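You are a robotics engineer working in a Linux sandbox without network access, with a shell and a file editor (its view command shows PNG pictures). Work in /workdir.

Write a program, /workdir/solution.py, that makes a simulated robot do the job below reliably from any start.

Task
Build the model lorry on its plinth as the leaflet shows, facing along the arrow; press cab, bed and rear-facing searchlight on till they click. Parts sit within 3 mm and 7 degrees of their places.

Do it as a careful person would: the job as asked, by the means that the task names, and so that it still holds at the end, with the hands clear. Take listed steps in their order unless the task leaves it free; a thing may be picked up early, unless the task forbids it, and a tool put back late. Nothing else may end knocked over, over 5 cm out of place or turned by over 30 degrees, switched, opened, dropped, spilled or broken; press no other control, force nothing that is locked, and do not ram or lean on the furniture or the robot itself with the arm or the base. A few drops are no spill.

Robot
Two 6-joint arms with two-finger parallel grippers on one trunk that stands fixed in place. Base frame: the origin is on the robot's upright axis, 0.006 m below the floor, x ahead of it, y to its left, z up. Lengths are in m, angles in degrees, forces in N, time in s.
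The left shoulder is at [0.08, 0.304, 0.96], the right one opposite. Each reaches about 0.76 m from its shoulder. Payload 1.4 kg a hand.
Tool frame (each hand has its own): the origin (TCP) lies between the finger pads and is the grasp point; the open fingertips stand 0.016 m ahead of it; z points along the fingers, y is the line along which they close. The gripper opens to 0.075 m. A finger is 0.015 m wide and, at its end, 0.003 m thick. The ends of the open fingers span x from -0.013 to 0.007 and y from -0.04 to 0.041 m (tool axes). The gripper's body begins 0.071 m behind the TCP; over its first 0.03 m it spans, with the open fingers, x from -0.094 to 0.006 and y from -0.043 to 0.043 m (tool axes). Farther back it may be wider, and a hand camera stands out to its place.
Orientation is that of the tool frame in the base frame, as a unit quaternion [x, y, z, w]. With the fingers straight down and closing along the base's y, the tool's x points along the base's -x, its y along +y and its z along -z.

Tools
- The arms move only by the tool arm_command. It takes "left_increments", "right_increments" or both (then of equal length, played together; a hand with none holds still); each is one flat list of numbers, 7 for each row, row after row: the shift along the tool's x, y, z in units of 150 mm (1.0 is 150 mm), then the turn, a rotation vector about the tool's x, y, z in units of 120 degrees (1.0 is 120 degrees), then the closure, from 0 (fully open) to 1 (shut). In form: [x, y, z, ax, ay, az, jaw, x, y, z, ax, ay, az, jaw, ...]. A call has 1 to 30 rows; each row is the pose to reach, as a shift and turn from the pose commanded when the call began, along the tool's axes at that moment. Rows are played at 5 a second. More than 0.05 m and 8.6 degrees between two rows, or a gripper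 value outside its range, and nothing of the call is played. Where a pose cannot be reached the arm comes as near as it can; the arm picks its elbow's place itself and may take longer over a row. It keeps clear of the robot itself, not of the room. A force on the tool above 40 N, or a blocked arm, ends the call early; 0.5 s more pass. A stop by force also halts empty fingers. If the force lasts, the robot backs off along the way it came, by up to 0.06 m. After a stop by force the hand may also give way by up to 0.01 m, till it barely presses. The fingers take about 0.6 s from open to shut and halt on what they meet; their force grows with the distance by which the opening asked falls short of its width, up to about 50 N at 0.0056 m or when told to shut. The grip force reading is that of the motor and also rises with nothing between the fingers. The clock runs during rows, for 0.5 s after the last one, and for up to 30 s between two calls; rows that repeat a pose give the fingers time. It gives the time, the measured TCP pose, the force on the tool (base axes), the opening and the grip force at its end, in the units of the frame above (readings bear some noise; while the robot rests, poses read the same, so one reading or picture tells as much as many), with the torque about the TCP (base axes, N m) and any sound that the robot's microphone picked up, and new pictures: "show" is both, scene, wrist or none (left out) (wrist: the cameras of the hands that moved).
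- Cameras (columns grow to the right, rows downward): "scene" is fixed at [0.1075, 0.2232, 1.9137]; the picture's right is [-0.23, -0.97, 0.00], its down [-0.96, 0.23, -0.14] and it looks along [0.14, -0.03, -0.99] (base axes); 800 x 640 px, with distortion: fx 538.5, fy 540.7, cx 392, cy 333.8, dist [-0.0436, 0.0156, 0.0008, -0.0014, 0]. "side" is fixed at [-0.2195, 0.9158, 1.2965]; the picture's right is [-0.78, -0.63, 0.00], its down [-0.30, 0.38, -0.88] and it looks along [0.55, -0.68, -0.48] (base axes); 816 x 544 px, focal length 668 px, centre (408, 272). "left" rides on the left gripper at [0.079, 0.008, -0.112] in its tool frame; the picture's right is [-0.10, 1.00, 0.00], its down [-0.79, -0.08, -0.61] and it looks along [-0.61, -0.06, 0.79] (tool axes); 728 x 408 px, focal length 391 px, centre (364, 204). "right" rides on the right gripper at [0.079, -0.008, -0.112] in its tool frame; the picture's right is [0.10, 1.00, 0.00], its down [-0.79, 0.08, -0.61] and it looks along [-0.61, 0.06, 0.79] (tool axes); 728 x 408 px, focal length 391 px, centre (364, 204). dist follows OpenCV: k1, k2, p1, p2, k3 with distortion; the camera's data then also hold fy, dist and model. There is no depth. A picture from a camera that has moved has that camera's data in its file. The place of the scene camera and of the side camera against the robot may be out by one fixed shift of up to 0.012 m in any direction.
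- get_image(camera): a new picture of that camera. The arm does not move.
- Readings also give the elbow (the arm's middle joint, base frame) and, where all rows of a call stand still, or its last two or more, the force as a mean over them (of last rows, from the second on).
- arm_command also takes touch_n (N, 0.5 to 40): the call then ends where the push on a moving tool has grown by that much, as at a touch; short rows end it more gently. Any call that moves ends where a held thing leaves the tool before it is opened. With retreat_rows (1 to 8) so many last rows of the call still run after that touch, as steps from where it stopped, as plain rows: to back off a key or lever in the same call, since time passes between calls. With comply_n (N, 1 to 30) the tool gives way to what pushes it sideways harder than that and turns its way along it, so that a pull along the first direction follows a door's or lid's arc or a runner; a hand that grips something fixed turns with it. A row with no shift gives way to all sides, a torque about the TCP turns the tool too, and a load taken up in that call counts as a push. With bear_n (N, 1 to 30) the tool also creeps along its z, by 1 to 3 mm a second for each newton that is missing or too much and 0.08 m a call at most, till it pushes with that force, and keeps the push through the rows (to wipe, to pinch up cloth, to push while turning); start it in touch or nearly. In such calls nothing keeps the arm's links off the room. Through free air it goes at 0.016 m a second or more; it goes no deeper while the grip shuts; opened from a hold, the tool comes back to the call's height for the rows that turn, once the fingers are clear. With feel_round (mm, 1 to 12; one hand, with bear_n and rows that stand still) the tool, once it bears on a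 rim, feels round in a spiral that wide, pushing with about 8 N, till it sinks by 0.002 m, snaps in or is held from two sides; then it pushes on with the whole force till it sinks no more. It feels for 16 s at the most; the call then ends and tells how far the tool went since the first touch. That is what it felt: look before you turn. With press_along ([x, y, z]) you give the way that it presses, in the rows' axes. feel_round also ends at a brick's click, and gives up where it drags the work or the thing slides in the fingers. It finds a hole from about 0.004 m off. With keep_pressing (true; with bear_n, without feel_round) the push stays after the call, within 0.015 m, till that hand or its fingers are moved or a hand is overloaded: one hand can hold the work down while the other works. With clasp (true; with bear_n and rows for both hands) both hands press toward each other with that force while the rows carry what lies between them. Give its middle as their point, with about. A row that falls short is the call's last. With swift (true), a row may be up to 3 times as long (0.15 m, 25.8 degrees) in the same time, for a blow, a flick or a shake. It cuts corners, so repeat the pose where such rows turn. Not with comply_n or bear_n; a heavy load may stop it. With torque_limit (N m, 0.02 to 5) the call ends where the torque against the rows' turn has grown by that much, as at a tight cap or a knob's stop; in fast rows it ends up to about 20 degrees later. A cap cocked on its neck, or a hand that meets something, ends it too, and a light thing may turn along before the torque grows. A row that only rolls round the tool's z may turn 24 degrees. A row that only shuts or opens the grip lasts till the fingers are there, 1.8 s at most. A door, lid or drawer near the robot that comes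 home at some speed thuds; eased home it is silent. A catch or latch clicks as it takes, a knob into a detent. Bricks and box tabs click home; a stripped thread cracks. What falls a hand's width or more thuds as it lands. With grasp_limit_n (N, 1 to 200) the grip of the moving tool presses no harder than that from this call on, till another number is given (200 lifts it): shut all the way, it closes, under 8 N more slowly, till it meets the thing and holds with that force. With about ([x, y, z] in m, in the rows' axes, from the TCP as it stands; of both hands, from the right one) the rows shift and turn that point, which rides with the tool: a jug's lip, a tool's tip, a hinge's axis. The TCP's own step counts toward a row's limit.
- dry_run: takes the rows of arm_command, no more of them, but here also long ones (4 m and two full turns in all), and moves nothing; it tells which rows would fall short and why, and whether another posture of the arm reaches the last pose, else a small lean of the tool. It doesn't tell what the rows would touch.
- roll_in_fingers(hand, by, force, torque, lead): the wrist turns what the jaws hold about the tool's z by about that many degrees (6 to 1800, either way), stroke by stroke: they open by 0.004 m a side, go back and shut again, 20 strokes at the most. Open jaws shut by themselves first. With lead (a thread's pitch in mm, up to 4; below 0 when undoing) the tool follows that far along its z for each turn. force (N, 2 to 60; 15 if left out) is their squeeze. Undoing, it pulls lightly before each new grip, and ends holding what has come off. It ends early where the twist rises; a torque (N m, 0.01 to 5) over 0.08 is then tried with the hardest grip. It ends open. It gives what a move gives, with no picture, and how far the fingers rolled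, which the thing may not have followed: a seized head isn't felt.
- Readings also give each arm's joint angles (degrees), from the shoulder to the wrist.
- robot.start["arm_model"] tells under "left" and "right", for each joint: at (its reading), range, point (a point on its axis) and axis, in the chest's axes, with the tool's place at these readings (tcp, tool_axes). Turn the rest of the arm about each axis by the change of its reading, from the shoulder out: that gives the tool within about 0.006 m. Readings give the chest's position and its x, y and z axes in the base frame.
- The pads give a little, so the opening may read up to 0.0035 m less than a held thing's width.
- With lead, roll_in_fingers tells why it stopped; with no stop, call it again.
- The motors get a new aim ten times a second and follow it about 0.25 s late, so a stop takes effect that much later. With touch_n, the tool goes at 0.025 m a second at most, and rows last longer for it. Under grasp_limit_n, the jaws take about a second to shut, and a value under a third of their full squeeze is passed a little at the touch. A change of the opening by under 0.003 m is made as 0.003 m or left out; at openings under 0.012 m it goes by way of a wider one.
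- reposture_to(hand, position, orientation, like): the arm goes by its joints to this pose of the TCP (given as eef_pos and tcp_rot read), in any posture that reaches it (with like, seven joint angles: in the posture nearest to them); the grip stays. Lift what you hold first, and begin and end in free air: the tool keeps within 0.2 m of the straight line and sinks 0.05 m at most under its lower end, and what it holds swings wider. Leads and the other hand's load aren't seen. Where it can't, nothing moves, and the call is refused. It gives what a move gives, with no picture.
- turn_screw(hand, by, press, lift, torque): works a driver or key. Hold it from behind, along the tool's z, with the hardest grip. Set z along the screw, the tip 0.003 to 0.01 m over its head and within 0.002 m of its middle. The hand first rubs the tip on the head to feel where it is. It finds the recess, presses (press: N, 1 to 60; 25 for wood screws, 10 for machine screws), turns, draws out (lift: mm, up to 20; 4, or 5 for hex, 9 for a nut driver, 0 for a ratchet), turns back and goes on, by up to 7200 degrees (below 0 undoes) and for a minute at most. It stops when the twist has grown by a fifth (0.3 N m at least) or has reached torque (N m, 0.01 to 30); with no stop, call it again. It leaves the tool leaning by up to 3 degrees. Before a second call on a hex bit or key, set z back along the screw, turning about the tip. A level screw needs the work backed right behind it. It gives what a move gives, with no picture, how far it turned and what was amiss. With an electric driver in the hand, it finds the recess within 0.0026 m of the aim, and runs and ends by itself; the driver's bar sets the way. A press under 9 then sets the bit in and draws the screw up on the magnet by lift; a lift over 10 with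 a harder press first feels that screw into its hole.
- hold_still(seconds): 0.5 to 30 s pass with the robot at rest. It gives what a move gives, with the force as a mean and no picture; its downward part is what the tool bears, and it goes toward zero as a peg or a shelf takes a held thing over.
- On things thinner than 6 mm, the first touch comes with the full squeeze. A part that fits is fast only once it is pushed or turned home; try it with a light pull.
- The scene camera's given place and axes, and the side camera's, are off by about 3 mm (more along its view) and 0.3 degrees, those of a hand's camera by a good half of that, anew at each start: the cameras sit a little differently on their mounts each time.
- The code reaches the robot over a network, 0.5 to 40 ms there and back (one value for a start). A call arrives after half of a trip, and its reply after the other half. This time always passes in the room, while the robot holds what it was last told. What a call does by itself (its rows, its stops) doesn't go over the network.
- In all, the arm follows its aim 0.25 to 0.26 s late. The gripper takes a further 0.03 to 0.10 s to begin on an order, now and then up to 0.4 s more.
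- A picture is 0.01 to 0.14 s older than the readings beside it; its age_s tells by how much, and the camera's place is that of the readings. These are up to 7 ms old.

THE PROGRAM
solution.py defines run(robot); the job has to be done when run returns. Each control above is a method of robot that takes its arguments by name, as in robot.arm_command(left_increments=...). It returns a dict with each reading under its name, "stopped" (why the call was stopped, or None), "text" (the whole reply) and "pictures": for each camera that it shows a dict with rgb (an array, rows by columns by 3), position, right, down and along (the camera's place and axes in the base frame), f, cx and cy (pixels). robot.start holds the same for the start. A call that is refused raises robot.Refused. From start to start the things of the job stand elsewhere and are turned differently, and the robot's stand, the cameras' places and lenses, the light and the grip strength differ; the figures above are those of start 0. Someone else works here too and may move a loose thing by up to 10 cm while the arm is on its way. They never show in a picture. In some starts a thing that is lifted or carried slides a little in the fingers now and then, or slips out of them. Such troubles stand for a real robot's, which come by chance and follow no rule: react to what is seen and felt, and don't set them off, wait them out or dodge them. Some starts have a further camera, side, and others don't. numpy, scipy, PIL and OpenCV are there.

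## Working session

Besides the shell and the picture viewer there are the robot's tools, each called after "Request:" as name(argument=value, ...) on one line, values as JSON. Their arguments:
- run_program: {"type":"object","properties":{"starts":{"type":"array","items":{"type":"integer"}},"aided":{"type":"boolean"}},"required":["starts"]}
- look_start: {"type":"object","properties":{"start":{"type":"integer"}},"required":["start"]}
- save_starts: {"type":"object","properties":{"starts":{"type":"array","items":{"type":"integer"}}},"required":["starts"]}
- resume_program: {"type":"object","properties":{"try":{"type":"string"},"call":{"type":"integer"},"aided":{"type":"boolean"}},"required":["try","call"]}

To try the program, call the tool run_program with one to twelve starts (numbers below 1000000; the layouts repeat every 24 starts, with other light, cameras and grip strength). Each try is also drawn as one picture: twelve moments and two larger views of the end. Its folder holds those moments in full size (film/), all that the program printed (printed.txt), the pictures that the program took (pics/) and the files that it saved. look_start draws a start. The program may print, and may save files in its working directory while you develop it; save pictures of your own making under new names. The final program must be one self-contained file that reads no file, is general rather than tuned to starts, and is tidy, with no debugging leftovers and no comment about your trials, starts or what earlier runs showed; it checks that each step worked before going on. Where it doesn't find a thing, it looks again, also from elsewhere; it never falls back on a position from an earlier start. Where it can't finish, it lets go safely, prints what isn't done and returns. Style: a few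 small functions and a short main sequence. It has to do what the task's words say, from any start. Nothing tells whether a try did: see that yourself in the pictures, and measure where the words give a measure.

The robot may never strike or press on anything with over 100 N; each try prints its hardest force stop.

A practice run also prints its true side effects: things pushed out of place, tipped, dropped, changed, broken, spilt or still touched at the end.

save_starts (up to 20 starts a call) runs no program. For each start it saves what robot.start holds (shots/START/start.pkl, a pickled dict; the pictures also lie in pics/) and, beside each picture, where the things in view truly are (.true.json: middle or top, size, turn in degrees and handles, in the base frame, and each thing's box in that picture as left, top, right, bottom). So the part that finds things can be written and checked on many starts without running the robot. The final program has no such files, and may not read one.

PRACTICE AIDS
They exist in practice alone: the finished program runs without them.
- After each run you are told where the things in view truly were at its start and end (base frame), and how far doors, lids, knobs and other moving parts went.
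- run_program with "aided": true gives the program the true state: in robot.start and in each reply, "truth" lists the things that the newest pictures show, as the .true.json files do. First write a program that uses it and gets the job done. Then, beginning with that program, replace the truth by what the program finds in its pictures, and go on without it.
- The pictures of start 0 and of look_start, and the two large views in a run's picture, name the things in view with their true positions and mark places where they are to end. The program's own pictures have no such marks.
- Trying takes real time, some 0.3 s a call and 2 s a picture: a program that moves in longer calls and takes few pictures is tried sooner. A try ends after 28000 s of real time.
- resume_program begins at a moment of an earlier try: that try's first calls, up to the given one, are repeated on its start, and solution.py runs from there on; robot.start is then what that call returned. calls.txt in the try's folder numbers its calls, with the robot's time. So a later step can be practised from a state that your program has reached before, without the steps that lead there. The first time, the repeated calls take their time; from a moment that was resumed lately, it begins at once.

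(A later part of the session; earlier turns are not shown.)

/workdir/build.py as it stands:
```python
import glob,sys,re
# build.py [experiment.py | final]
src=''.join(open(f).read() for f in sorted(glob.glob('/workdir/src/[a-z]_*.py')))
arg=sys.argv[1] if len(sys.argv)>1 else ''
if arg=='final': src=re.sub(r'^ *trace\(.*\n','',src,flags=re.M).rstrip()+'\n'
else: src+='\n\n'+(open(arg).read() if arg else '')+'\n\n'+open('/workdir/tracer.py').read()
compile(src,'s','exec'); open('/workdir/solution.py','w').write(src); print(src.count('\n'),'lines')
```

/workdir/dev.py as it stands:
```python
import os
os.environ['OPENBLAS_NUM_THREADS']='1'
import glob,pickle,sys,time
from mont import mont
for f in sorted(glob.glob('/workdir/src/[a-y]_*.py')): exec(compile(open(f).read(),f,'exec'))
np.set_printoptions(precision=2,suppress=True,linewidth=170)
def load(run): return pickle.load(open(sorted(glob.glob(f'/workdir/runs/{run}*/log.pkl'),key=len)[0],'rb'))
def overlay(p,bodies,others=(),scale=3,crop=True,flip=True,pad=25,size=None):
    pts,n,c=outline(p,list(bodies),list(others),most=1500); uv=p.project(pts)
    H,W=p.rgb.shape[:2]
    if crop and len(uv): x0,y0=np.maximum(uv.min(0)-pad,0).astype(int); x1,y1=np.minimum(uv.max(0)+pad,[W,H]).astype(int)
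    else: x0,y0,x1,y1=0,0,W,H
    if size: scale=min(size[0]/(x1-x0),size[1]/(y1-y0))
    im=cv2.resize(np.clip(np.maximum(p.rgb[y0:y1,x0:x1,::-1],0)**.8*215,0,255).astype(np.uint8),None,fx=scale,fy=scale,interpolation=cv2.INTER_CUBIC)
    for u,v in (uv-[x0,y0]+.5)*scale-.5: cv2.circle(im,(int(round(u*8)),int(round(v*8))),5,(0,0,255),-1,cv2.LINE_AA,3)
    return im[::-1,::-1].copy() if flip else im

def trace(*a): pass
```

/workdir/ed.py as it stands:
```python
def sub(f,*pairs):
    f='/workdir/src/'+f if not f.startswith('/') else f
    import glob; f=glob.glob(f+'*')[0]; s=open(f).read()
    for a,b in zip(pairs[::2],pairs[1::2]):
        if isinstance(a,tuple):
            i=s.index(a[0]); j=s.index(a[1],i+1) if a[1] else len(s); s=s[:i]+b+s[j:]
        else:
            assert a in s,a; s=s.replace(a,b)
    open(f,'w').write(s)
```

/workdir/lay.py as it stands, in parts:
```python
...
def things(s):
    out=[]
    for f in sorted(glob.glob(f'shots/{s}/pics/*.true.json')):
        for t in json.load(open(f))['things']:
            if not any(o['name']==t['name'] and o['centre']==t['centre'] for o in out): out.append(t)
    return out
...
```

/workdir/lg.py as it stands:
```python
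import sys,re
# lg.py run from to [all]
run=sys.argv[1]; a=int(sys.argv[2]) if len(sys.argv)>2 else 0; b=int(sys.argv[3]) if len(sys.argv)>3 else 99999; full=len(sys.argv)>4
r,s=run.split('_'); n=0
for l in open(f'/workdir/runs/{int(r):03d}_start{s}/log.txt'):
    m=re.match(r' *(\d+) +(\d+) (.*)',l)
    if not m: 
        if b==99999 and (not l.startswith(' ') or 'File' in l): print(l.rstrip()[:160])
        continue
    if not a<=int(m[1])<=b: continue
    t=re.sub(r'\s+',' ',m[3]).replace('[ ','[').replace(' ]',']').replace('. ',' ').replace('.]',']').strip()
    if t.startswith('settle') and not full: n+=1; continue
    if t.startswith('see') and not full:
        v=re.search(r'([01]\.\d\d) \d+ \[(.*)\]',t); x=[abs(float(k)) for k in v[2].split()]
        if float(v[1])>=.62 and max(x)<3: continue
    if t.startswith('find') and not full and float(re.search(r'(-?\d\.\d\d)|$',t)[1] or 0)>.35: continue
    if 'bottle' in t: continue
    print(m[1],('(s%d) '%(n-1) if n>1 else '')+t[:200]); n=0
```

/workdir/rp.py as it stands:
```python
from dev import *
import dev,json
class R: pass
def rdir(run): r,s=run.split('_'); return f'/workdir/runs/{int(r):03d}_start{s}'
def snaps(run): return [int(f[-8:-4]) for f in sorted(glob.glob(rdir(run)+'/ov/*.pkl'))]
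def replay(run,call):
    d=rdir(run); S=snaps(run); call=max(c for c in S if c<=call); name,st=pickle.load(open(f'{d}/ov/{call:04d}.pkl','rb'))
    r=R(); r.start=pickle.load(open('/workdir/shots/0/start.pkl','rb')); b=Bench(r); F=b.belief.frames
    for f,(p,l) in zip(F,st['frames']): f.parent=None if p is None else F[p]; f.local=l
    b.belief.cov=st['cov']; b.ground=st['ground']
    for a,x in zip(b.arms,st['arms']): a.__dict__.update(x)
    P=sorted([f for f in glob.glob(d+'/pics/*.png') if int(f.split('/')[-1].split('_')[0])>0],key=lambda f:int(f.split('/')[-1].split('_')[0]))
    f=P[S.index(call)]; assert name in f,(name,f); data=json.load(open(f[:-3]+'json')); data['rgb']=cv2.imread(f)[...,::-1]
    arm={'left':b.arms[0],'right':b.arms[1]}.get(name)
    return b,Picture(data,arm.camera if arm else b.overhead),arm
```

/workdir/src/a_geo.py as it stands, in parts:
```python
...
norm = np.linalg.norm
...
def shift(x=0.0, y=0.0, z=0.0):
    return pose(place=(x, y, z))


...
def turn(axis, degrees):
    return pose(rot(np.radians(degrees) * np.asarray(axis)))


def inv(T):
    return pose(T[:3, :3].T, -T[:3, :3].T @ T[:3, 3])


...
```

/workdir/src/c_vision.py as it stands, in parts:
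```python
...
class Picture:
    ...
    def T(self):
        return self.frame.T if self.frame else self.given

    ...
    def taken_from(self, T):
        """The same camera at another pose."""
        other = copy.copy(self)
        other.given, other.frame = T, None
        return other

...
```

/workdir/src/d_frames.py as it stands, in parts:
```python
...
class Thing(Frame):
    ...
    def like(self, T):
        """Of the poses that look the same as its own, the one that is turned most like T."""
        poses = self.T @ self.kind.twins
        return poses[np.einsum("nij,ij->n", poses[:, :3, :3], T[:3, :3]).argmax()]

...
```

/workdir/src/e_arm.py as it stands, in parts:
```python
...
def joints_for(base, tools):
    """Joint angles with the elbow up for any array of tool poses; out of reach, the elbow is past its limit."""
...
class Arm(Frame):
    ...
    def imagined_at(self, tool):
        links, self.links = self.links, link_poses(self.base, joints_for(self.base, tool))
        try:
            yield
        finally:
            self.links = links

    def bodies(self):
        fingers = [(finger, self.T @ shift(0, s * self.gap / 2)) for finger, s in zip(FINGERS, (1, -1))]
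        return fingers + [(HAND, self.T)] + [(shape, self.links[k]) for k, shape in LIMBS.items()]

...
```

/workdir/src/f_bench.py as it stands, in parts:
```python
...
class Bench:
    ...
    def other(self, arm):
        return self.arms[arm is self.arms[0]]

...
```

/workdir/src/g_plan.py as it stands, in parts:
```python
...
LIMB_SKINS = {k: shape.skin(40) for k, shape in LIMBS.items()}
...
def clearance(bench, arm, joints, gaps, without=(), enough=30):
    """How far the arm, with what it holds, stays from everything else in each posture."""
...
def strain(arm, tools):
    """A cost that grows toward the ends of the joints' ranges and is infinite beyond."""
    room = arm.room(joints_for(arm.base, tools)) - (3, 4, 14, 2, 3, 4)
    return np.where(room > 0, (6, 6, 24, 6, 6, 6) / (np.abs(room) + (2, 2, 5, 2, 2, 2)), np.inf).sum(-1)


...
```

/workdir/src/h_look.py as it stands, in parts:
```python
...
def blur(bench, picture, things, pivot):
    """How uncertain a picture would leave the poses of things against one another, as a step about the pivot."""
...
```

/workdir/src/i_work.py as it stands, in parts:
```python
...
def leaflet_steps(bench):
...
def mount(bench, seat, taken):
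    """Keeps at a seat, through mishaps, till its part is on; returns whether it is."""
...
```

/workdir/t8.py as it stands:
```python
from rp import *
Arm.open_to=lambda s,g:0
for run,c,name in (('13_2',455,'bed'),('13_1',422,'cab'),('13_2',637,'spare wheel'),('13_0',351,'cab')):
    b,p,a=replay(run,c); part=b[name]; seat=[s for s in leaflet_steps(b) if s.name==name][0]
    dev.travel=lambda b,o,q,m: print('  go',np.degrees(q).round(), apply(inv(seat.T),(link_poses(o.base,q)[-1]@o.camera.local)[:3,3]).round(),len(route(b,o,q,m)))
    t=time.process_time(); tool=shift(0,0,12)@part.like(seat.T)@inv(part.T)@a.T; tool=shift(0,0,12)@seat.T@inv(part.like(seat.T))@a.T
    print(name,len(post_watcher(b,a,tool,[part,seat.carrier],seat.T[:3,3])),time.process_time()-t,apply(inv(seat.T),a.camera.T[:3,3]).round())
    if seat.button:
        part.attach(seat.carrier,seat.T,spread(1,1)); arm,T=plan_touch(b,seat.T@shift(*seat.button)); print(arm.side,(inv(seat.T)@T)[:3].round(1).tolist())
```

```bash
cd /workdir && cat > t9.py <<'E'
from rp import *
for run,c,name in (('13_2',455,'bed'),('13_1',422,'cab'),('13_0',351,'cab')):
    b,a_,a=replay(run,c); part=b[name]; seat=[s for s in leaflet_steps(b) if s.name==name][0]; o=b.other(a); o.gap=75
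    tool=shift(0,0,12)@seat.T@inv(part.like(seat.T))@a.T; things=[part,seat.carrier]; pivot=seat.T[:3,3]
    with a.imagined_at(tool):
        own=a.lens.taken_from(a.camera.T); known=np.linalg.inv(blur(b,own,things,pivot)); print(name,'own',np.sqrt(np.linalg.inv(known).diagonal())[:3],seat.T[:3,3],seat.T[:3,0],np.degrees(joints_for(a.base,tool)))
        ch=list(itertools.product(range(0,360,15),range(15,70,10),(-60,-30,0,30,60,180),(200,260,330),(22,38)))
        tools=np.array([shift(*pivot)@turn(Z,y)@turn(Y,90+d)@turn(Z,180+r)@shift(0,0,-D)@turn(Y,k)@shift(*-o.camera.local[:3,3]) for y,d,r,D,k in ch])
        st=strain(o,tools); ok=np.nonzero(np.isfinite(st))[0]; cl=clearance(b,o,joints_for(o.base,tools[ok]),75,enough=40); ok=ok[cl>30]; print(len(ch),len(cl),len(ok))
        R=[]
        for k in ok[::max(1,len(ok)//500)]:
            v=o.lens.taken_from(tools[k]@o.camera.local); d=np.linalg.inv(known+np.linalg.inv(blur(b,v,things,pivot))).diagonal()
            R.append((d@(1,1,.3,0,0,900),ch[k],np.sqrt(d[:3]),st[k]))
        R.sort(key=lambda r:r[0])
        for r in R[:6]+[R[len(R)//4],R[len(R)//2]]: print('  ',r[1],r[2],round(r[3],1))
E
python3 t9.py
```

```text
bed own [0.42 0.33 0.5 ] [515.47 -25.46 793.24] [-0.07  1.    0.01] [ 25.94  63.04  42.64  70.74  -9.84 112.86]
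5184 442 38
   (345, 15, 180, 260, 22) [0.24 0.12 0.13] 0.9
   (345, 15, 180, 260, 38) [0.24 0.12 0.13] 0.8
   (285, 35, 30, 330, 22) [0.2  0.18 0.26] 1.3
   (255, 35, -30, 330, 22) [0.22 0.17 0.24] 2.7
   (330, 15, 180, 330, 22) [0.26 0.15 0.17] 1.5
   (330, 15, 180, 330, 38) [0.26 0.15 0.17] 1.1
   (315, 25, 180, 330, 38) [0.26 0.16 0.21] 0.8
   (285, 45, 30, 330, 22) [0.23 0.2  0.3 ] 1.1
cab own [0.36 0.21 0.38] [409.16  14.43 792.04] [-0.07  1.   -0.  ] [ 45.98  59.83  45.45  75.12   0.04 -48.21]
5184 820 32
   (300, 35, 60, 330, 22) [0.16 0.14 0.22] 1.2
   (300, 35, 30, 330, 22) [0.16 0.14 0.22] 2.4
   (285, 35, 30, 330, 22) [0.15 0.14 0.24] 1.3
   (285, 35, 0, 330, 22) [0.15 0.14 0.24] 2.5
   (285, 35, 60, 330, 22) [0.15 0.14 0.24] 1.3
   (300, 25, 60, 330, 22) [0.18 0.14 0.18] 1.6
   (315, 25, 180, 330, 22) [0.19 0.13 0.17] 1.7
   (300, 15, 180, 330, 38) [0.2  0.15 0.16] 1.8
cab own [0.21 0.52 0.15] [406.41 231.07 800.67] [-0.25  0.97  0.  ] [ 47.36  63.79  50.46  22.8  -45.81 -37.4 ]
5184 1113 186
   (0, 25, 180, 260, 22) [0.14 0.15 0.09] 2.6
   (345, 25, 180, 260, 22) [0.14 0.16 0.09] 3.3
   (345, 55, 60, 260, 22) [0.12 0.17 0.11] 2.4
   (330, 45, 60, 260, 38) [0.13 0.18 0.11] 1.4
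   (330, 55, 60, 260, 22) [0.12 0.19 0.11] 1.2
   (330, 55, 30, 260, 22) [0.12 0.18 0.11] 2.7
   (330, 45, 180, 330, 22) [0.14 0.22 0.11] 1.0
   (315, 55, 30, 330, 22) [0.14 0.26 0.12] 1.2
```

```bash
cd /workdir && python3 - <<'E'
from ed import sub
sub('g_',("    choices = list(itertools.product(range(0, 360, 15), range(15, 86, 10)","    others = bench.bodies([arm, *without])"),'''    tools = np.concatenate([shift(*target) @ GAZES @ shift(0, 0, -distance * k) @ turn(Y, 25) @ shift(*-mount[:3, 3]) for k in (1, 1.25, 1.5, 1.75)])
    cost = np.concatenate([prefer(GAZES[:, :3, 2]) + k for k in (0, 1.5, 3, 4.5)]) + strain(arm, tools)
    joints, order = joints_for(arm.base, tools), np.zeros(0, int)
    cost += 0.4 * np.abs(joints - arm.joints).max(1) + tools[:, 2, 2] + sum(12 * np.exp(-norm(joints - other, axis=1)) for other in unlike)
    for some in np.array_split(np.argsort(cost)[:np.isfinite(cost).sum()], 10):
        if len(order) < 40 and len(some):
            order = np.r_[order, some[clearance(bench, arm, joints[some], arm.gap, enough=margin) >= margin]][:40]
''','''LIMB_SKINS[1] = LIMB_SKINS[1][LIMB_SKINS[1][:, 2] > 150]
''','''LIMB_SKINS[1] = LIMB_SKINS[1][LIMB_SKINS[1][:, 2] > 150]
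GAZES = np.array([turn(Z, yaw) @ turn(Y, 90 + down) @ turn(Z, roll) for yaw, down, roll
                  in itertools.product(range(0, 360, 15), range(15, 86, 10), (0, 120, 150, 180, 210, 240))])
''')
sub('h_',"3 * np.abs(ahead @ ray), 35, things[:1])[:14]","3 * np.abs(ahead @ ray), 30, things[:1])[:20]","> 25:","> 22:","posture, 25)","posture, 22)")
E
python3 t8.py; python3 build.py
```

```text
  go [-49.  18. 119.  -1. -25. -23.] [ 84. 242.  96.] 83
bed 2 0.802875038 [ 83.   7. 191.]
right [[0.5, 0.9, 0.0, -1.9], [0.8, -0.5, -0.3, -0.0], [-0.3, 0.2, -0.9, 33.7]]
  go [-18. -14. 145.   8.  31.  30.] [261. 125. 125.] 56
cab 2 0.75398516 [-80.  -7. 166.]
right [[-1.0, -0.0, 0.0, -1.0], [0.0, 0.9, -0.3, 2.7], [-0.0, -0.3, -0.9, 82.1]]
  go [-49.  28. 104.   3. -25. -23.] [ 75. 211.  68.] 81
spare wheel 2 0.6472595490000002 [ 59.  10. 180.]
  go [ 29.   8. 127.  41.  51. -56.] [101. 101. 253.] 36
cab 2 0.7919607950000005 [-149.   -2.   46.]
left [[1.0, -0.0, -0.0, 1.0], [0.0, -1.0, -0.0, 0.0], [0.0, -0.0, -1.0, 82.0]]
1849 lines
```

Request:
run_program(starts=[0,1,2,5,8,9,14,19])

```text
start 0: the program ran to its end; ended at 1384 s after 790 calls; force stops 0; side effects: none; picture: runs/014_start0/film.png
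truly, at the start (base frame, m): wheel axle middle [0.264, 0.182, 0.767], turned 6.0 degrees; wheel axle middle [0.452, 0.456, 0.767], turned 127.0 degrees; wheel axle middle [0.452, 0.626, 0.767], turned 0.0 degrees; lorry chassis middle [0.252, 0.461, 0.764], turned -75.0 degrees; model radiator middle [0.577, 0.029, 0.766], turned 88.0 degrees; lorry bonnet middle [0.455, -0.31, 0.764], turned 100.0 degrees; spare wheel middle [0.113, 0.498, 0.753], turned -135.0 degrees; side board middle [0.532, -0.09, 0.768], turned -100.0 degrees; side board middle [0.568, -0.097, 0.768], turned -100.0 degrees; tail board middle [0.603, -0.103, 0.768], turned -100.0 degrees; lorry cab middle [0.363, -0.183, 0.77], turned 162.0 degrees; lorry bed middle [0.358, 0.019, 0.772], turned 142.0 degrees; searchlight middle [0.545, -0.25, 0.764], turned -56.0 degrees; slotted block middle [0.568, -0.097, 0.755], turned -100.0 degrees; leaflet middle [0.689, 0.324, 0.879], turned -75.0 degrees
truly, at the end (base frame, m): wheel axle middle [0.396, 0.277, 0.781], turned 104.0 degrees; wheel axle middle [0.436, 0.118, 0.781], turned 104.0 degrees; wheel axle middle [0.425, 0.164, 0.781], turned -76.0 degrees; lorry chassis middle [0.413, 0.207, 0.793], turned -76.0 degrees; model radiator middle [0.388, 0.306, 0.821], turned -76.0 degrees; lorry bonnet middle [0.396, 0.274, 0.819], turned 104.0 degrees; spare wheel middle [0.434, 0.126, 0.824], turned 62.0 degrees; side board middle [0.39, 0.136, 0.831], turned -76.0 degrees; side board middle [0.468, 0.156, 0.831], turned -76.0 degrees; tail board middle [0.443, 0.091, 0.831], turned -166.0 degrees; lorry cab middle [0.408, 0.23, 0.834], turned -75.0 degrees; lorry bed middle [0.429, 0.144, 0.826], turned -76.0 degrees; searchlight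 middle [0.545, -0.25, 0.764], turned -56.0 degrees
bonnet: the bonnet is not where it was
searchlight: the searchlight is not where it was
searchlight: the searchlight is not where it was
searchlight: the searchlight is not where it was
searchlight: the searchlight is not where it was
searchlight: the searchlight is not where it was
searchlight: the searchlight is not where it was
searchlight: the searchlight is not where it was
Not done: searchlight

start 1: the program ran to its end; ended at 1428 s after 883 calls; force stops 0; side effects: lorry left is still touched; picture: runs/014_start1/film.png
truly, at the start (base frame, m): wheel axle middle [0.405, 0.188, 0.758], turned -84.0 degrees; wheel axle middle [0.484, 0.314, 0.758], turned 82.0 degrees; wheel axle middle [0.494, 0.439, 0.758], turned -153.0 degrees; lorry chassis middle [0.24, 0.326, 0.755], turned -75.0 degrees; model radiator middle [0.216, -0.036, 0.757], turned 108.0 degrees; lorry bonnet middle [0.32, -0.06, 0.755], turned -103.0 degrees; spare wheel middle [0.512, 0.053, 0.744], turned 174.0 degrees; side board middle [0.517, -0.289, 0.759], turned -89.0 degrees; side board middle [0.553, -0.289, 0.759], turned -89.0 degrees; tail board middle [0.589, -0.288, 0.759], turned -89.0 degrees; lorry cab middle [0.39, -0.296, 0.761], turned -6.0 degrees; lorry bed middle [0.258, -0.234, 0.762], turned 69.0 degrees; searchlight middle [0.417, -0.396, 0.755], turned -76.0 degrees; slotted block middle [0.553, -0.289, 0.746], turned -89.0 degrees
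truly, at the end (base frame, m): wheel axle middle [0.406, 0.065, 0.772], turned -86.0 degrees; wheel axle middle [0.419, -0.098, 0.772], turned 94.0 degrees; wheel axle middle [0.416, -0.05, 0.772], turned -86.0 degrees; lorry chassis middle [0.413, -0.007, 0.786], turned -85.0 degrees; model radiator middle [0.408, 0.095, 0.815], turned -85.0 degrees; lorry bonnet middle [0.411, 0.062, 0.813], turned -85.0 degrees; spare wheel middle [0.423, -0.09, 0.818], turned -132.0 degrees; side board middle [0.462, -0.067, 0.82], turned -85.0 degrees; side board middle [0.553, -0.289, 0.759], turned -89.0 degrees; tail board middle [0.589, -0.288, 0.759], turned -89.0 degrees; lorry cab middle [0.416, 0.017, 0.828], turned -86.0 degrees; lorry bed middle [0.422, -0.072, 0.82], turned -86.0 degrees; searchlight middle [0.417, -0.396, 0.755], turned -76.0 degrees; leaflet middle [0.705, -0.041, 0.87], turned -84.0 degrees; slotted block middle [0.553, -0.289, 0.746], turned -89.0 degrees
radiator: the radiator is not where it was
radiator: the radiator is not where it was
radiator: the radiator is not where it was
side board: the right arm does not reach
side board: the right arm does not reach
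side board: the right arm does not reach
side board: the right arm does not reach
side board: the right arm does not reach
side board: the right arm does not reach
side board: the right arm does not reach
<run_path>.Trouble: the right arm does not reach

start 2: the program ran to its end; ended at 1878 s after 1312 calls; force stops 0; side effects: lorry axle0 on the floor; lorry right is still touched; picture: runs/014_start2/film.png
truly, at the start (base frame, m): wheel axle middle [0.561, 0.189, 0.762], turned 67.0 degrees; wheel axle middle [0.48, 0.278, 0.761], turned -98.0 degrees; wheel axle middle [0.475, 0.385, 0.761], turned -166.0 degrees; lorry chassis middle [0.329, 0.327, 0.758], turned -84.0 degrees; model radiator middle [0.454, -0.306, 0.76], turned 28.0 degrees; lorry bonnet middle [0.37, -0.345, 0.758], turned -14.0 degrees; spare wheel middle [0.585, 0.279, 0.747], turned 75.0 degrees; side board middle [0.528, -0.265, 0.762], turned -75.0 degrees; side board middle [0.563, -0.256, 0.762], turned -75.0 degrees; tail board middle [0.597, -0.246, 0.762], turned -75.0 degrees; lorry cab middle [0.586, -0.449, 0.764], turned 123.0 degrees; lorry bed middle [0.359, -0.064, 0.765], turned 75.0 degrees; searchlight middle [0.341, -0.244, 0.758], turned 135.0 degrees; slotted block middle [0.563, -0.256, 0.749], turned -75.0 degrees
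truly, at the end (base frame, m): wheel axle middle [0.335, 1.243, 0.022], turned -64.0 degrees; wheel axle middle [0.522, -0.052, 0.776], turned -86.0 degrees; wheel axle middle [0.485, 0.083, 0.775], turned 69.0 degrees; lorry chassis middle [0.5, 0.126, 0.781], turned -111.0 degrees; model radiator middle [0.536, 0.226, 0.791], turned -111.0 degrees; lorry bonnet middle [0.525, 0.195, 0.795], turned -111.0 degrees; spare wheel middle [0.471, 0.055, 0.826], turned 97.0 degrees; side board middle [0.526, -0.266, 0.762], turned -75.0 degrees; side board middle [0.467, 0.075, 0.871], turned 108.0 degrees; tail board middle [0.595, -0.247, 0.762], turned -75.0 degrees; lorry cab middle [0.509, 0.155, 0.817], turned -111.0 degrees; lorry bed middle [0.477, 0.072, 0.825], turned -111.0 degrees; searchlight middle [0.341, -0.244, 0.758], turned 135.0 degrees; leaflet middle [0.774, -0.011, 0.873], turned -80.0 degrees; slotted block middle [0.56, -0.257, 0.749], turned -75.0 degrees
side board: the side board does not go in
side board: no place to put the side board down
side board: no place to put the side board down
side board: no place to put the side board down
side board: no place to put the side board down
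side board: no place to put the side board down
side board: no place to put the side board down
<run_path>.Trouble: no place to put the side board down

start 5: the program ran to its end; ended at 1294 s after 813 calls; force stops 0; side effects: none; picture: runs/014_start5/film.png
truly, at the start (base frame, m): wheel axle middle [0.72, 0.293, 0.752], turned 92.0 degrees; wheel axle middle [0.504, 0.047, 0.752], turned -106.0 degrees; wheel axle middle [0.618, 0.209, 0.752], turned -118.0 degrees; lorry chassis middle [0.36, 0.235, 0.748], turned -94.0 degrees; model radiator middle [0.358, -0.504, 0.751], turned -179.0 degrees; lorry bonnet middle [0.246, -0.486, 0.749], turned -147.0 degrees; spare wheel middle [0.374, -0.008, 0.738], turned -132.0 degrees; side board middle [0.441, -0.426, 0.753], turned -77.0 degrees; side board middle [0.476, -0.418, 0.753], turned -77.0 degrees; tail board middle [0.512, -0.409, 0.753], turned -77.0 degrees; lorry cab middle [0.36, -0.335, 0.755], turned 134.0 degrees; lorry bed middle [0.318, -0.197, 0.756], turned -99.0 degrees; searchlight middle [0.558, -0.266, 0.749], turned 66.0 degrees; slotted block middle [0.476, -0.418, 0.739], turned -77.0 degrees
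truly, at the end (base frame, m): wheel axle middle [0.46, -0.16, 0.766], turned 79.0 degrees; wheel axle middle [0.482, -0.046, 0.766], turned -101.0 degrees; wheel axle middle [0.452, -0.208, 0.766], turned -101.0 degrees; lorry chassis middle [0.469, -0.117, 0.778], turned -101.0 degrees; model radiator middle [0.487, -0.016, 0.806], turned -101.0 degrees; lorry bonnet middle [0.481, -0.048, 0.804], turned -101.0 degrees; spare wheel middle [0.453, -0.199, 0.809], turned 113.0 degrees; side board middle [0.496, -0.186, 0.816], turned 79.0 degrees; side board middle [0.418, -0.171, 0.816], turned 80.0 degrees; tail board middle [0.447, -0.234, 0.816], turned -11.0 degrees; lorry cab middle [0.473, -0.094, 0.819], turned -101.0 degrees; lorry bed middle [0.457, -0.181, 0.811], turned -100.0 degrees; searchlight middle [0.46, -0.161, 0.848], turned -100.0 degrees
Not done: nothing

start 8: the program ran to its end; ended at 1421 s after 884 calls; force stops 0; side effects: none; picture: runs/014_start8/film.png
truly, at the start (base frame, m): wheel axle middle [0.556, 0.187, 0.757], turned -159.0 degrees; wheel axle middle [0.58, 0.316, 0.757], turned -102.0 degrees; wheel axle middle [0.631, 0.379, 0.757], turned 77.0 degrees; lorry chassis middle [0.366, 0.301, 0.753], turned -93.0 degrees; model radiator middle [0.549, -0.097, 0.756], turned 102.0 degrees; lorry bonnet middle [0.274, -0.109, 0.754], turned 35.0 degrees; spare wheel middle [0.311, 0.076, 0.743], turned 2.0 degrees; side board middle [0.428, -0.235, 0.758], turned -82.0 degrees; side board middle [0.464, -0.23, 0.758], turned -82.0 degrees; tail board middle [0.5, -0.225, 0.758], turned -82.0 degrees; lorry cab middle [0.209, -0.427, 0.759], turned 90.0 degrees; lorry bed middle [0.299, -0.276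, 0.761], turned 10.0 degrees; searchlight middle [0.517, -0.373, 0.753], turned -150.0 degrees; slotted block middle [0.464, -0.23, 0.744], turned -82.0 degrees
truly, at the end (base frame, m): wheel axle middle [0.474, 0.076, 0.771], turned -99.0 degrees; wheel axle middle [0.449, -0.086, 0.771], turned -99.0 degrees; wheel axle middle [0.457, -0.038, 0.771], turned 81.0 degrees; lorry chassis middle [0.463, 0.005, 0.782], turned -99.0 degrees; model radiator middle [0.479, 0.106, 0.811], turned -99.0 degrees; lorry bonnet middle [0.473, 0.074, 0.809], turned 81.0 degrees; spare wheel middle [0.45, -0.078, 0.814], turned -105.0 degrees; side board middle [0.414, -0.051, 0.821], turned -98.0 degrees; side board middle [0.492, -0.063, 0.821], turned -98.0 degrees; tail board middle [0.445, -0.113, 0.821], turned 172.0 degrees; lorry cab middle [0.466, 0.028, 0.824], turned -99.0 degrees; lorry bed middle [0.453, -0.06, 0.816], turned -98.0 degrees; searchlight middle [0.456, -0.039, 0.854], turned -99.0 degrees
spare wheel: the spare wheel is not where it was
Not done: nothing

start 9: the program ran to its end; ended at 1188 s after 692 calls; force stops 0; side effects: none; picture: runs/014_start9/film.png
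truly, at the start (base frame, m): wheel axle middle [0.583, 0.246, 0.757], turned -160.0 degrees; wheel axle middle [0.391, 0.049, 0.757], turned -171.0 degrees; wheel axle middle [0.674, 0.378, 0.757], turned 7.0 degrees; lorry chassis middle [0.411, 0.404, 0.754], turned -92.0 degrees; model radiator middle [0.398, -0.055, 0.756], turned -119.0 degrees; lorry bonnet middle [0.301, -0.044, 0.754], turned -39.0 degrees; spare wheel middle [0.643, 0.09, 0.743], turned 30.0 degrees; side board middle [0.547, -0.321, 0.758], turned -71.0 degrees; side board middle [0.581, -0.309, 0.758], turned -71.0 degrees; tail board middle [0.615, -0.298, 0.758], turned -71.0 degrees; lorry cab middle [0.359, -0.372, 0.76], turned -82.0 degrees; lorry bed middle [0.346, -0.176, 0.761], turned 86.0 degrees; searchlight middle [0.494, -0.203, 0.755], turned -15.0 degrees; slotted block middle [0.581, -0.309, 0.745], turned -71.0 degrees
truly, at the end (base frame, m): wheel axle middle [0.492, -0.17, 0.765], turned 98.0 degrees; wheel axle middle [0.536, 0.058, 0.771], turned -101.0 degrees; wheel axle middle [0.51, -0.08, 0.773], turned -102.0 degrees; lorry chassis middle [0.521, -0.012, 0.784], turned -101.0 degrees; model radiator middle [0.541, 0.089, 0.811], turned -101.0 degrees; lorry bonnet middle [0.534, 0.056, 0.809], turned 79.0 degrees; spare wheel middle [0.643, 0.09, 0.743], turned 30.0 degrees; side board middle [0.547, -0.321, 0.758], turned -71.0 degrees; side board middle [0.581, -0.309, 0.758], turned -71.0 degrees; tail board middle [0.615, -0.298, 0.758], turned -71.0 degrees; lorry cab middle [0.526, 0.011, 0.825], turned -101.0 degrees; lorry bed middle [0.509, -0.076, 0.819], turned -100.0 degrees; searchlight middle [0.494, -0.207, 0.755], turned -17.0 degrees
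chassis: the chassis is not where it was
spare wheel: no way to bring the spare wheel to its place
spare wheel: no way to bring the spare wheel to its place
spare wheel: no way to bring the spare wheel to its place
spare wheel: no way to bring the spare wheel to its place
spare wheel: no way to bring the spare wheel to its place
spare wheel: no way to bring the spare wheel to its place
spare wheel: no way to bring the spare wheel to its place
Not done: spare wheel, side board, side board, tail board, searchlight

start 14: the program ran to its end; ended at 1151 s after 722 calls; force stops 0; side effects: lorry left is still touched; picture: runs/014_start14/film.png
truly, at the start (base frame, m): wheel axle middle [0.476, 0.592, 0.76], turned -67.0 degrees; wheel axle middle [0.418, 0.419, 0.76], turned -177.0 degrees; wheel axle middle [0.257, 0.635, 0.76], turned -27.0 degrees; lorry chassis middle [0.292, 0.357, 0.757], turned -92.0 degrees; model radiator middle [0.441, -0.351, 0.759], turned 157.0 degrees; lorry bonnet middle [0.612, -0.221, 0.757], turned -2.0 degrees; spare wheel middle [0.512, -0.023, 0.746], turned -51.0 degrees; side board middle [0.498, -0.121, 0.761], turned -101.0 degrees; side board middle [0.534, -0.128, 0.761], turned -101.0 degrees; tail board middle [0.569, -0.134, 0.761], turned -101.0 degrees; lorry cab middle [0.323, -0.192, 0.763], turned 83.0 degrees; lorry bed middle [0.322, 0.121, 0.764], turned 175.0 degrees; searchlight middle [0.314, -0.085, 0.757], turned 74.0 degrees; slotted block middle [0.534, -0.128, 0.748], turned -101.0 degrees; leaflet middle [0.676, 0.265, 0.872], turned -98.0 degrees
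truly, at the end (base frame, m): wheel axle middle [0.468, 0.099, 0.774], turned -81.0 degrees; wheel axle middle [0.444, 0.261, 0.774], turned 99.0 degrees; wheel axle middle [0.461, 0.146, 0.774], turned -81.0 degrees; lorry chassis middle [0.454, 0.189, 0.786], turned -82.0 degrees; model radiator middle [0.439, 0.29, 0.814], turned -82.0 degrees; lorry bonnet middle [0.444, 0.257, 0.812], turned 98.0 degrees; spare wheel middle [0.466, 0.107, 0.817], turned -24.0 degrees; side board middle [0.507, 0.131, 0.994], turned -81.0 degrees; side board middle [0.532, -0.128, 0.761], turned -103.0 degrees; tail board middle [0.567, -0.134, 0.761], turned -101.0 degrees; lorry cab middle [0.451, 0.212, 0.827], turned -82.0 degrees; lorry bed middle [0.464, 0.124, 0.819], turned -81.0 degrees; searchlight middle [0.314, -0.085, 0.757], turned 74.0 degrees; leaflet middle [0.676, 0.265, 0.872], turned -98.0 degrees; slotted block middle [0.532, -0.128, 0.748], turned -102.0 degrees
side board: the side board does not go in
side board: no place to put the side board down
side board: no place to put the side board down
side board: no place to put the side board down
side board: no place to put the side board down
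side board: no place to put the side board down
side board: no place to put the side board down
<run_path>.Trouble: the left arm does not reach

start 19: the program ran to its end; ended at 3843 s after 3045 calls; force stops 0; side effects: none; picture: runs/014_start19/film.png
truly, at the start (base frame, m): wheel axle middle [0.639, -0.016, 0.767], turned -96.0 degrees; wheel axle middle [0.458, 0.056, 0.767], turned -95.0 degrees; wheel axle middle [0.623, 0.158, 0.767], turned -26.0 degrees; lorry chassis middle [0.462, 0.261, 0.763], turned -119.0 degrees; model radiator middle [0.566, -0.327, 0.766], turned -94.0 degrees; lorry bonnet middle [0.277, -0.555, 0.764], turned -22.0 degrees; spare wheel middle [0.367, -0.075, 0.753], turned 84.0 degrees; side board middle [0.489, -0.412, 0.768], turned -125.0 degrees; side board middle [0.519, -0.432, 0.768], turned -125.0 degrees; tail board middle [0.548, -0.453, 0.768], turned -125.0 degrees; lorry cab middle [0.47, -0.572, 0.77], turned -120.0 degrees; lorry bed middle [0.364, -0.413, 0.771], turned 32.0 degrees; searchlight middle [0.374, -0.241, 0.764], turned -5.0 degrees; slotted block middle [0.519, -0.432, 0.754], turned -125.0 degrees
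truly, at the end (base frame, m): wheel axle middle [0.572, -0.201, 0.775], turned -122.0 degrees; wheel axle middle [0.449, -0.342, 0.767], turned 71.0 degrees; wheel axle middle [0.494, -0.234, 0.783], turned -129.0 degrees; lorry chassis middle [0.551, -0.282, 0.797], turned -117.0 degrees; model radiator middle [0.654, -0.228, 0.766], turned -73.0 degrees; lorry bonnet middle [0.599, -0.231, 0.822], turned 63.0 degrees; spare wheel middle [0.533, -0.369, 0.807], turned 11.0 degrees; side board middle [0.572, -0.362, 0.784], turned 63.0 degrees; side board middle [0.522, -0.345, 0.844], turned -117.0 degrees; tail board middle [0.522, -0.404, 0.807], turned -19.0 degrees; lorry cab middle [0.588, -0.278, 0.827], turned -117.0 degrees; lorry bed middle [0.543, -0.354, 0.811], turned -117.0 degrees; searchlight middle [0.392, -0.524, 0.776], turned 141.0 degrees
searchlight: the searchlight does not go in
searchlight: the searchlight is not where it was
searchlight: the searchlight does not go in
searchlight: the searchlight does not go in
searchlight: the searchlight does not go in
searchlight: the searchlight does not go in
Not done: searchlight
```

```bash
cd /workdir; sed -i 's/if float(v\[1\])>=.62 and max(x)<3: continue/if float(v[1])>=.5 and max(x)<3: continue/' lg.py; python3 lg.py 14_0 740 760 all| cut -c1-130; for r in 0 1 2 5 8 9 14 19; do echo "== $r" $(grep -E "LOWERED|PLACED|snap|TROUBLE" runs/014_start$r/log.txt | awk '/PLACED/{printf "%s@%s(%s) ",$4,$1,n} /LOWERED/{for(i=4;i<8;i++) if($i ~ /^[0-9]$/){n=$i;break}} /snap/{printf "* "} /TROUBLE/{printf "T%s ",$1}') $(tail -1 runs/014_start$r/log.txt); done; grep -h '!!' runs/014_*/log.txt | cut -c10- | sort | uniq -c
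```

```text
744 find r searchlight 0.25 0.14 0.11 [557.5 -277.4 763.9] [-1 0 0.1]
744 find r searchlight 0.25 0.25 0.21 [557.5 -277.4 763.9] [-1 0 0.1]
747 find r searchlight 0.22 0.15 0.11 [553.6 -276.8 764] [-1 -0 0.1]
747 find r searchlight 0.24 0.24 0.22 [508.5 -237.4 765.2] [-0 -1 0.2]
747 TROUBLE the searchlight is not where it was
751 find r searchlight 0.25 0.17 0.13 [556.6 -277.1 763.7] [-1 0 0.1]
751 find r searchlight 0.25 0.22 0.21 [556.6 -277.1 763.7] [-1 0 0.1]
754 find r searchlight 0.24 0.24 0.14 [549 -279.7 763.8] [-1 -0 0.1]
754 find r searchlight 0.26 0.24 0.24 [563.8 -253.8 757.1] [0.9 -0 0.4]
754 TROUBLE the searchlight is not where it was
758 find r searchlight 0.24 0.22 0.13 [550.9 -282.1 764.1] [-1 -0 0.1]
758 find r searchlight 0.26 0.24 0.22 [563.2 -255 757.2] [0.9 -0 0.4]
== 0 axle@71(0) axle@121(1) axle@170(0) chassis@216(0) T257 bonnet@297(0) radiator@334(0) NOTES.md an1.py an2.py an3.py an4.py an5.py an6.py an7.py avg.py ba.py base0.py bm.py bm1.pkl bm2.pkl build.py cal0.py cal1.py cal2.py cal3.py dev.py dims.json ed.py ex1.py ex2.py ex3.py ex4.py ex5.py ex6.py fing.py hv.py jd.py k0.py k1.py lay.py lf.py lf2.py lg.py mkbench.py mont.py newfit.py o1 o2 obs1.pkl obs2.pkl ortho.py ov.py pics plot.py pm.py rp.py runs shots show.py solution.py src src_013 start0 t1.py t2.py t3.py t4.py t5.py t6.py t7.py t8.py t9.py tracer.py v x1.py x2.py cab@385(0) NOTES.md an1.py an2.py an3.py an4.py an5.py an6.py an7.py avg.py ba.py base0.py bm.py bm1.pkl bm2.pkl build.py cal0.py cal1.py cal2.py cal3.py dev.py dims.json ed.py ex1.py ex2.py ex3.py ex4.py ex5.py ex6.py fing.py hv.py jd.py k0.py k1.py lay.py lf.py lf2.py lg.py mkbench.py mont.py newfit.py o1 o2 obs1.pkl obs2.pkl ortho.py ov.py pics plot.py pm.py rp.py runs shots show.py solution.py src src_013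 start0 t1.py t2.py t3.py t4.py t5.py t6.py t7.py t8.py t9.py tracer.py v x1.py x2.py bed@440(0) spare@492(0) side@619(1) side@680(0) tail@736(0) T747 T754 T761 T768 T775 T782 T789 790 1204 END cpu 107
== 1 axle@75(0) axle@118(0) axle@167(0) chassis@220(0) bonnet@265(0) T282 T301 T321 radiator@399(0) NOTES.md an1.py an2.py an3.py an4.py an5.py an6.py an7.py avg.py ba.py base0.py bm.py bm1.pkl bm2.pkl build.py cal0.py cal1.py cal2.py cal3.py dev.py dims.json ed.py ex1.py ex2.py ex3.py ex4.py ex5.py ex6.py fing.py hv.py jd.py k0.py k1.py lay.py lf.py lf2.py lg.py mkbench.py mont.py newfit.py o1 o2 obs1.pkl obs2.pkl ortho.py ov.py pics plot.py pm.py rp.py runs shots show.py solution.py src src_013 start0 t1.py t2.py t3.py t4.py t5.py t6.py t7.py t8.py t9.py tracer.py v x1.py x2.py cab@482(0) NOTES.md an1.py an2.py an3.py an4.py an5.py an6.py an7.py avg.py ba.py base0.py bm.py bm1.pkl bm2.pkl build.py cal0.py cal1.py cal2.py cal3.py dev.py dims.json ed.py ex1.py ex2.py ex3.py ex4.py ex5.py ex6.py fing.py hv.py jd.py k0.py k1.py lay.py lf.py lf2.py lg.py mkbench.py mont.py newfit.py o1 o2 obs1.pkl obs2.pkl ortho.py ov.py pics plot.py pm.py rp.py runs shots show.py solution.py src src_013 start0 t1.py t2.py t3.py t4.py t5.py t6.py t7.py t8.py t9.py tracer.py v x1.py x2.py bed@557(1) spare@616(0) T883 T883 T883 T883 T883 T883 T883 883 1337 END cpu 86
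== 2 axle@76(0) axle@118(0) axle@163(0) chassis@210(0) bonnet@255(0) radiator@331(0) NOTES.md an1.py an2.py an3.py an4.py an5.py an6.py an7.py avg.py ba.py base0.py bm.py bm1.pkl bm2.pkl build.py cal0.py cal1.py cal2.py cal3.py dev.py dims.json ed.py ex1.py ex2.py ex3.py ex4.py ex5.py ex6.py fing.py hv.py jd.py k0.py k1.py lay.py lf.py lf2.py lg.py mkbench.py mont.py newfit.py o1 o2 obs1.pkl obs2.pkl ortho.py ov.py pics plot.py pm.py rp.py runs shots show.py solution.py src src_013 start0 t1.py t2.py t3.py t4.py t5.py t6.py t7.py t8.py t9.py tracer.py v x1.py x2.py cab@424(0) NOTES.md an1.py an2.py an3.py an4.py an5.py an6.py an7.py avg.py ba.py base0.py bm.py bm1.pkl bm2.pkl build.py cal0.py cal1.py cal2.py cal3.py dev.py dims.json ed.py ex1.py ex2.py ex3.py ex4.py ex5.py ex6.py fing.py hv.py jd.py k0.py k1.py lay.py lf.py lf2.py lg.py mkbench.py mont.py newfit.py o1 o2 obs1.pkl obs2.pkl ortho.py ov.py pics plot.py pm.py rp.py runs shots show.py solution.py src src_013 start0 t1.py t2.py t3.py t4.py t5.py t6.py t7.py t8.py t9.py tracer.py v x1.py x2.py bed@486(0) spare@586(0) T1303 T1306 T1307 T1308 T1309 T1310 T1311 1312 2236 END cpu 93
== 5 axle@80(0) axle@133(0) axle@202(1) chassis@259(0) bonnet@313(0) radiator@357(0) NOTES.md an1.py an2.py an3.py an4.py an5.py an6.py an7.py avg.py ba.py base0.py bm.py bm1.pkl bm2.pkl build.py cal0.py cal1.py cal2.py cal3.py dev.py dims.json ed.py ex1.py ex2.py ex3.py ex4.py ex5.py ex6.py fing.py hv.py jd.py k0.py k1.py lay.py lf.py lf2.py lg.py mkbench.py mont.py newfit.py o1 o2 obs1.pkl obs2.pkl ortho.py ov.py pics plot.py pm.py rp.py runs shots show.py solution.py src src_013 start0 t1.py t2.py t3.py t4.py t5.py t6.py t7.py t8.py t9.py tracer.py v x1.py x2.py cab@415(0) NOTES.md an1.py an2.py an3.py an4.py an5.py an6.py an7.py avg.py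 ba.py base0.py bm.py bm1.pkl bm2.pkl build.py cal0.py cal1.py cal2.py cal3.py dev.py dims.json ed.py ex1.py ex2.py ex3.py ex4.py ex5.py ex6.py fing.py hv.py jd.py k0.py k1.py lay.py lf.py lf2.py lg.py mkbench.py mont.py newfit.py o1 o2 obs1.pkl obs2.pkl ortho.py ov.py pics plot.py pm.py rp.py runs shots show.py solution.py src src_013 start0 t1.py t2.py t3.py t4.py t5.py t6.py t7.py t8.py t9.py tracer.py v x1.py x2.py bed@479(1) spare@537(0) side@614(0) side@680(0) tail@732(0) NOTES.md an1.py an2.py an3.py an4.py an5.py an6.py an7.py avg.py ba.py base0.py bm.py bm1.pkl bm2.pkl build.py cal0.py cal1.py cal2.py cal3.py dev.py dims.json ed.py ex1.py ex2.py ex3.py ex4.py ex5.py ex6.py fing.py hv.py jd.py k0.py k1.py lay.py lf.py lf2.py lg.py mkbench.py mont.py newfit.py o1 o2 obs1.pkl obs2.pkl ortho.py ov.py pics plot.py pm.py rp.py runs shots show.py solution.py src src_013 start0 t1.py t2.py t3.py t4.py t5.py t6.py t7.py t8.py t9.py tracer.py v x1.py x2.py searchlight@810(1) 813 1253 END cpu 81
== 8 axle@101(2) axle@149(0) axle@197(0) chassis@258(0) bonnet@313(0) radiator@399(0) NOTES.md an1.py an2.py an3.py an4.py an5.py an6.py an7.py avg.py ba.py base0.py bm.py bm1.pkl bm2.pkl build.py cal0.py cal1.py cal2.py cal3.py dev.py dims.json ed.py ex1.py ex2.py ex3.py ex4.py ex5.py ex6.py fing.py hv.py jd.py k0.py k1.py lay.py lf.py lf2.py lg.py mkbench.py mont.py newfit.py o1 o2 obs1.pkl obs2.pkl ortho.py ov.py pics plot.py pm.py rp.py runs shots show.py solution.py src src_013 start0 t1.py t2.py t3.py t4.py t5.py t6.py t7.py t8.py t9.py tracer.py v x1.py x2.py cab@456(0) NOTES.md an1.py an2.py an3.py an4.py an5.py an6.py an7.py avg.py ba.py base0.py bm.py bm1.pkl bm2.pkl build.py cal0.py cal1.py cal2.py cal3.py dev.py dims.json ed.py ex1.py ex2.py ex3.py ex4.py ex5.py ex6.py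 fing.py hv.py jd.py k0.py k1.py lay.py lf.py lf2.py lg.py mkbench.py mont.py newfit.py o1 o2 obs1.pkl obs2.pkl ortho.py ov.py pics plot.py pm.py rp.py runs shots show.py solution.py src src_013 start0 t1.py t2.py t3.py t4.py t5.py t6.py t7.py t8.py t9.py tracer.py v x1.py x2.py bed@504(0) T514 spare@562(0) side@629(0) side@690(0) tail@760(0) NOTES.md an1.py an2.py an3.py an4.py an5.py an6.py an7.py avg.py ba.py base0.py bm.py bm1.pkl bm2.pkl build.py cal0.py cal1.py cal2.py cal3.py dev.py dims.json ed.py ex1.py ex2.py ex3.py ex4.py ex5.py ex6.py fing.py hv.py jd.py k0.py k1.py lay.py lf.py lf2.py lg.py mkbench.py mont.py newfit.py o1 o2 obs1.pkl obs2.pkl ortho.py ov.py pics plot.py pm.py rp.py runs shots show.py solution.py src src_013 start0 t1.py t2.py t3.py t4.py t5.py t6.py t7.py t8.py t9.py tracer.py v x1.py x2.py searchlight@880(3) 884 1305 END cpu 88
== 9 axle@77(0) axle@128(0) axle@203(1) T248 chassis@359(1) bonnet@409(0) radiator@504(0) NOTES.md an1.py an2.py an3.py an4.py an5.py an6.py an7.py avg.py ba.py base0.py bm.py bm1.pkl bm2.pkl build.py cal0.py cal1.py cal2.py cal3.py dev.py dims.json ed.py ex1.py ex2.py ex3.py ex4.py ex5.py ex6.py fing.py hv.py jd.py k0.py k1.py lay.py lf.py lf2.py lg.py mkbench.py mont.py newfit.py o1 o2 obs1.pkl obs2.pkl ortho.py ov.py pics plot.py pm.py rp.py runs shots show.py solution.py src src_013 start0 t1.py t2.py t3.py t4.py t5.py t6.py t7.py t8.py t9.py tracer.py v x1.py x2.py cab@552(0) NOTES.md an1.py an2.py an3.py an4.py an5.py an6.py an7.py avg.py ba.py base0.py bm.py bm1.pkl bm2.pkl build.py cal0.py cal1.py cal2.py cal3.py dev.py dims.json ed.py ex1.py ex2.py ex3.py ex4.py ex5.py ex6.py fing.py hv.py jd.py k0.py k1.py lay.py lf.py lf2.py lg.py mkbench.py mont.py newfit.py o1 o2 obs1.pkl obs2.pkl ortho.py ov.py pics plot.py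 pm.py rp.py runs shots show.py solution.py src src_013 start0 t1.py t2.py t3.py t4.py t5.py t6.py t7.py t8.py t9.py tracer.py v x1.py x2.py bed@646(0) T654 T660 T666 T672 T678 T684 T690 692 1021 END cpu 78
== 14 axle@86(1) axle@140(1) axle@193(1) chassis@236(0) bonnet@321(0) radiator@398(0) NOTES.md an1.py an2.py an3.py an4.py an5.py an6.py an7.py avg.py ba.py base0.py bm.py bm1.pkl bm2.pkl build.py cal0.py cal1.py cal2.py cal3.py dev.py dims.json ed.py ex1.py ex2.py ex3.py ex4.py ex5.py ex6.py fing.py hv.py jd.py k0.py k1.py lay.py lf.py lf2.py lg.py mkbench.py mont.py newfit.py o1 o2 obs1.pkl obs2.pkl ortho.py ov.py pics plot.py pm.py rp.py runs shots show.py solution.py src src_013 start0 t1.py t2.py t3.py t4.py t5.py t6.py t7.py t8.py t9.py tracer.py v x1.py x2.py cab@455(0) NOTES.md an1.py an2.py an3.py an4.py an5.py an6.py an7.py avg.py ba.py base0.py bm.py bm1.pkl bm2.pkl build.py cal0.py cal1.py cal2.py cal3.py dev.py dims.json ed.py ex1.py ex2.py ex3.py ex4.py ex5.py ex6.py fing.py hv.py jd.py k0.py k1.py lay.py lf.py lf2.py lg.py mkbench.py mont.py newfit.py o1 o2 obs1.pkl obs2.pkl ortho.py ov.py pics plot.py pm.py rp.py runs shots show.py solution.py src src_013 start0 t1.py t2.py t3.py t4.py t5.py t6.py t7.py t8.py t9.py tracer.py v x1.py x2.py bed@502(0) spare@559(0) T714 T717 T718 T719 T720 T721 T722 722 1063 END cpu 81
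== 19 axle@73(0) axle@144(1) axle@201(0) chassis@271(0) bonnet@321(0) radiator@371(0) NOTES.md an1.py an2.py an3.py an4.py an5.py an6.py an7.py avg.py ba.py base0.py bm.py bm1.pkl bm2.pkl build.py cal0.py cal1.py cal2.py cal3.py dev.py dims.json ed.py ex1.py ex2.py ex3.py ex4.py ex5.py ex6.py fing.py hv.py jd.py k0.py k1.py lay.py lf.py lf2.py lg.py mkbench.py mont.py newfit.py o1 o2 obs1.pkl obs2.pkl ortho.py ov.py pics plot.py pm.py rp.py runs shots show.py solution.py src src_013 start0 t1.py t2.py t3.py t4.py t5.py t6.py t7.py t8.py t9.py tracer.py v x1.py x2.py cab@427(0) NOTES.md an1.py an2.py an3.py an4.py an5.py an6.py an7.py avg.py ba.py base0.py bm.py bm1.pkl bm2.pkl build.py cal0.py cal1.py cal2.py cal3.py dev.py dims.json ed.py ex1.py ex2.py ex3.py ex4.py ex5.py ex6.py fing.py hv.py jd.py k0.py k1.py lay.py lf.py lf2.py lg.py mkbench.py mont.py newfit.py o1 o2 obs1.pkl obs2.pkl ortho.py ov.py pics plot.py pm.py rp.py runs shots show.py solution.py src src_013 start0 t1.py t2.py t3.py t4.py t5.py t6.py t7.py t8.py t9.py tracer.py v x1.py x2.py bed@485(0) spare@533(0) side@593(0) side@665(0) tail@713(0) T903 T926 NOTES.md an1.py an2.py an3.py an4.py an5.py an6.py an7.py avg.py ba.py base0.py bm.py bm1.pkl bm2.pkl build.py cal0.py cal1.py cal2.py cal3.py dev.py dims.json ed.py ex1.py ex2.py ex3.py ex4.py ex5.py ex6.py fing.py hv.py jd.py k0.py k1.py lay.py lf.py lf2.py lg.py mkbench.py mont.py newfit.py o1 o2 obs1.pkl obs2.pkl ortho.py ov.py pics plot.py pm.py rp.py runs shots show.py solution.py src src_013 start0 t1.py t2.py t3.py t4.py t5.py t6.py t7.py t8.py t9.py tracer.py v x1.py x2.py searchlight@1633(5) searchlight@1641(5) T2015 T2234 T2635 T3028 3045 5440 END cpu 203
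      1    !! heard: pop
     19    !! heard: snap
      1    !! heard: thud
      1    !! right hand out of reach, approached as far as the arm can: row 1 (row 1: the arm can't take that pose from this posture; short by 0.026 m and 4.0 degrees)
```

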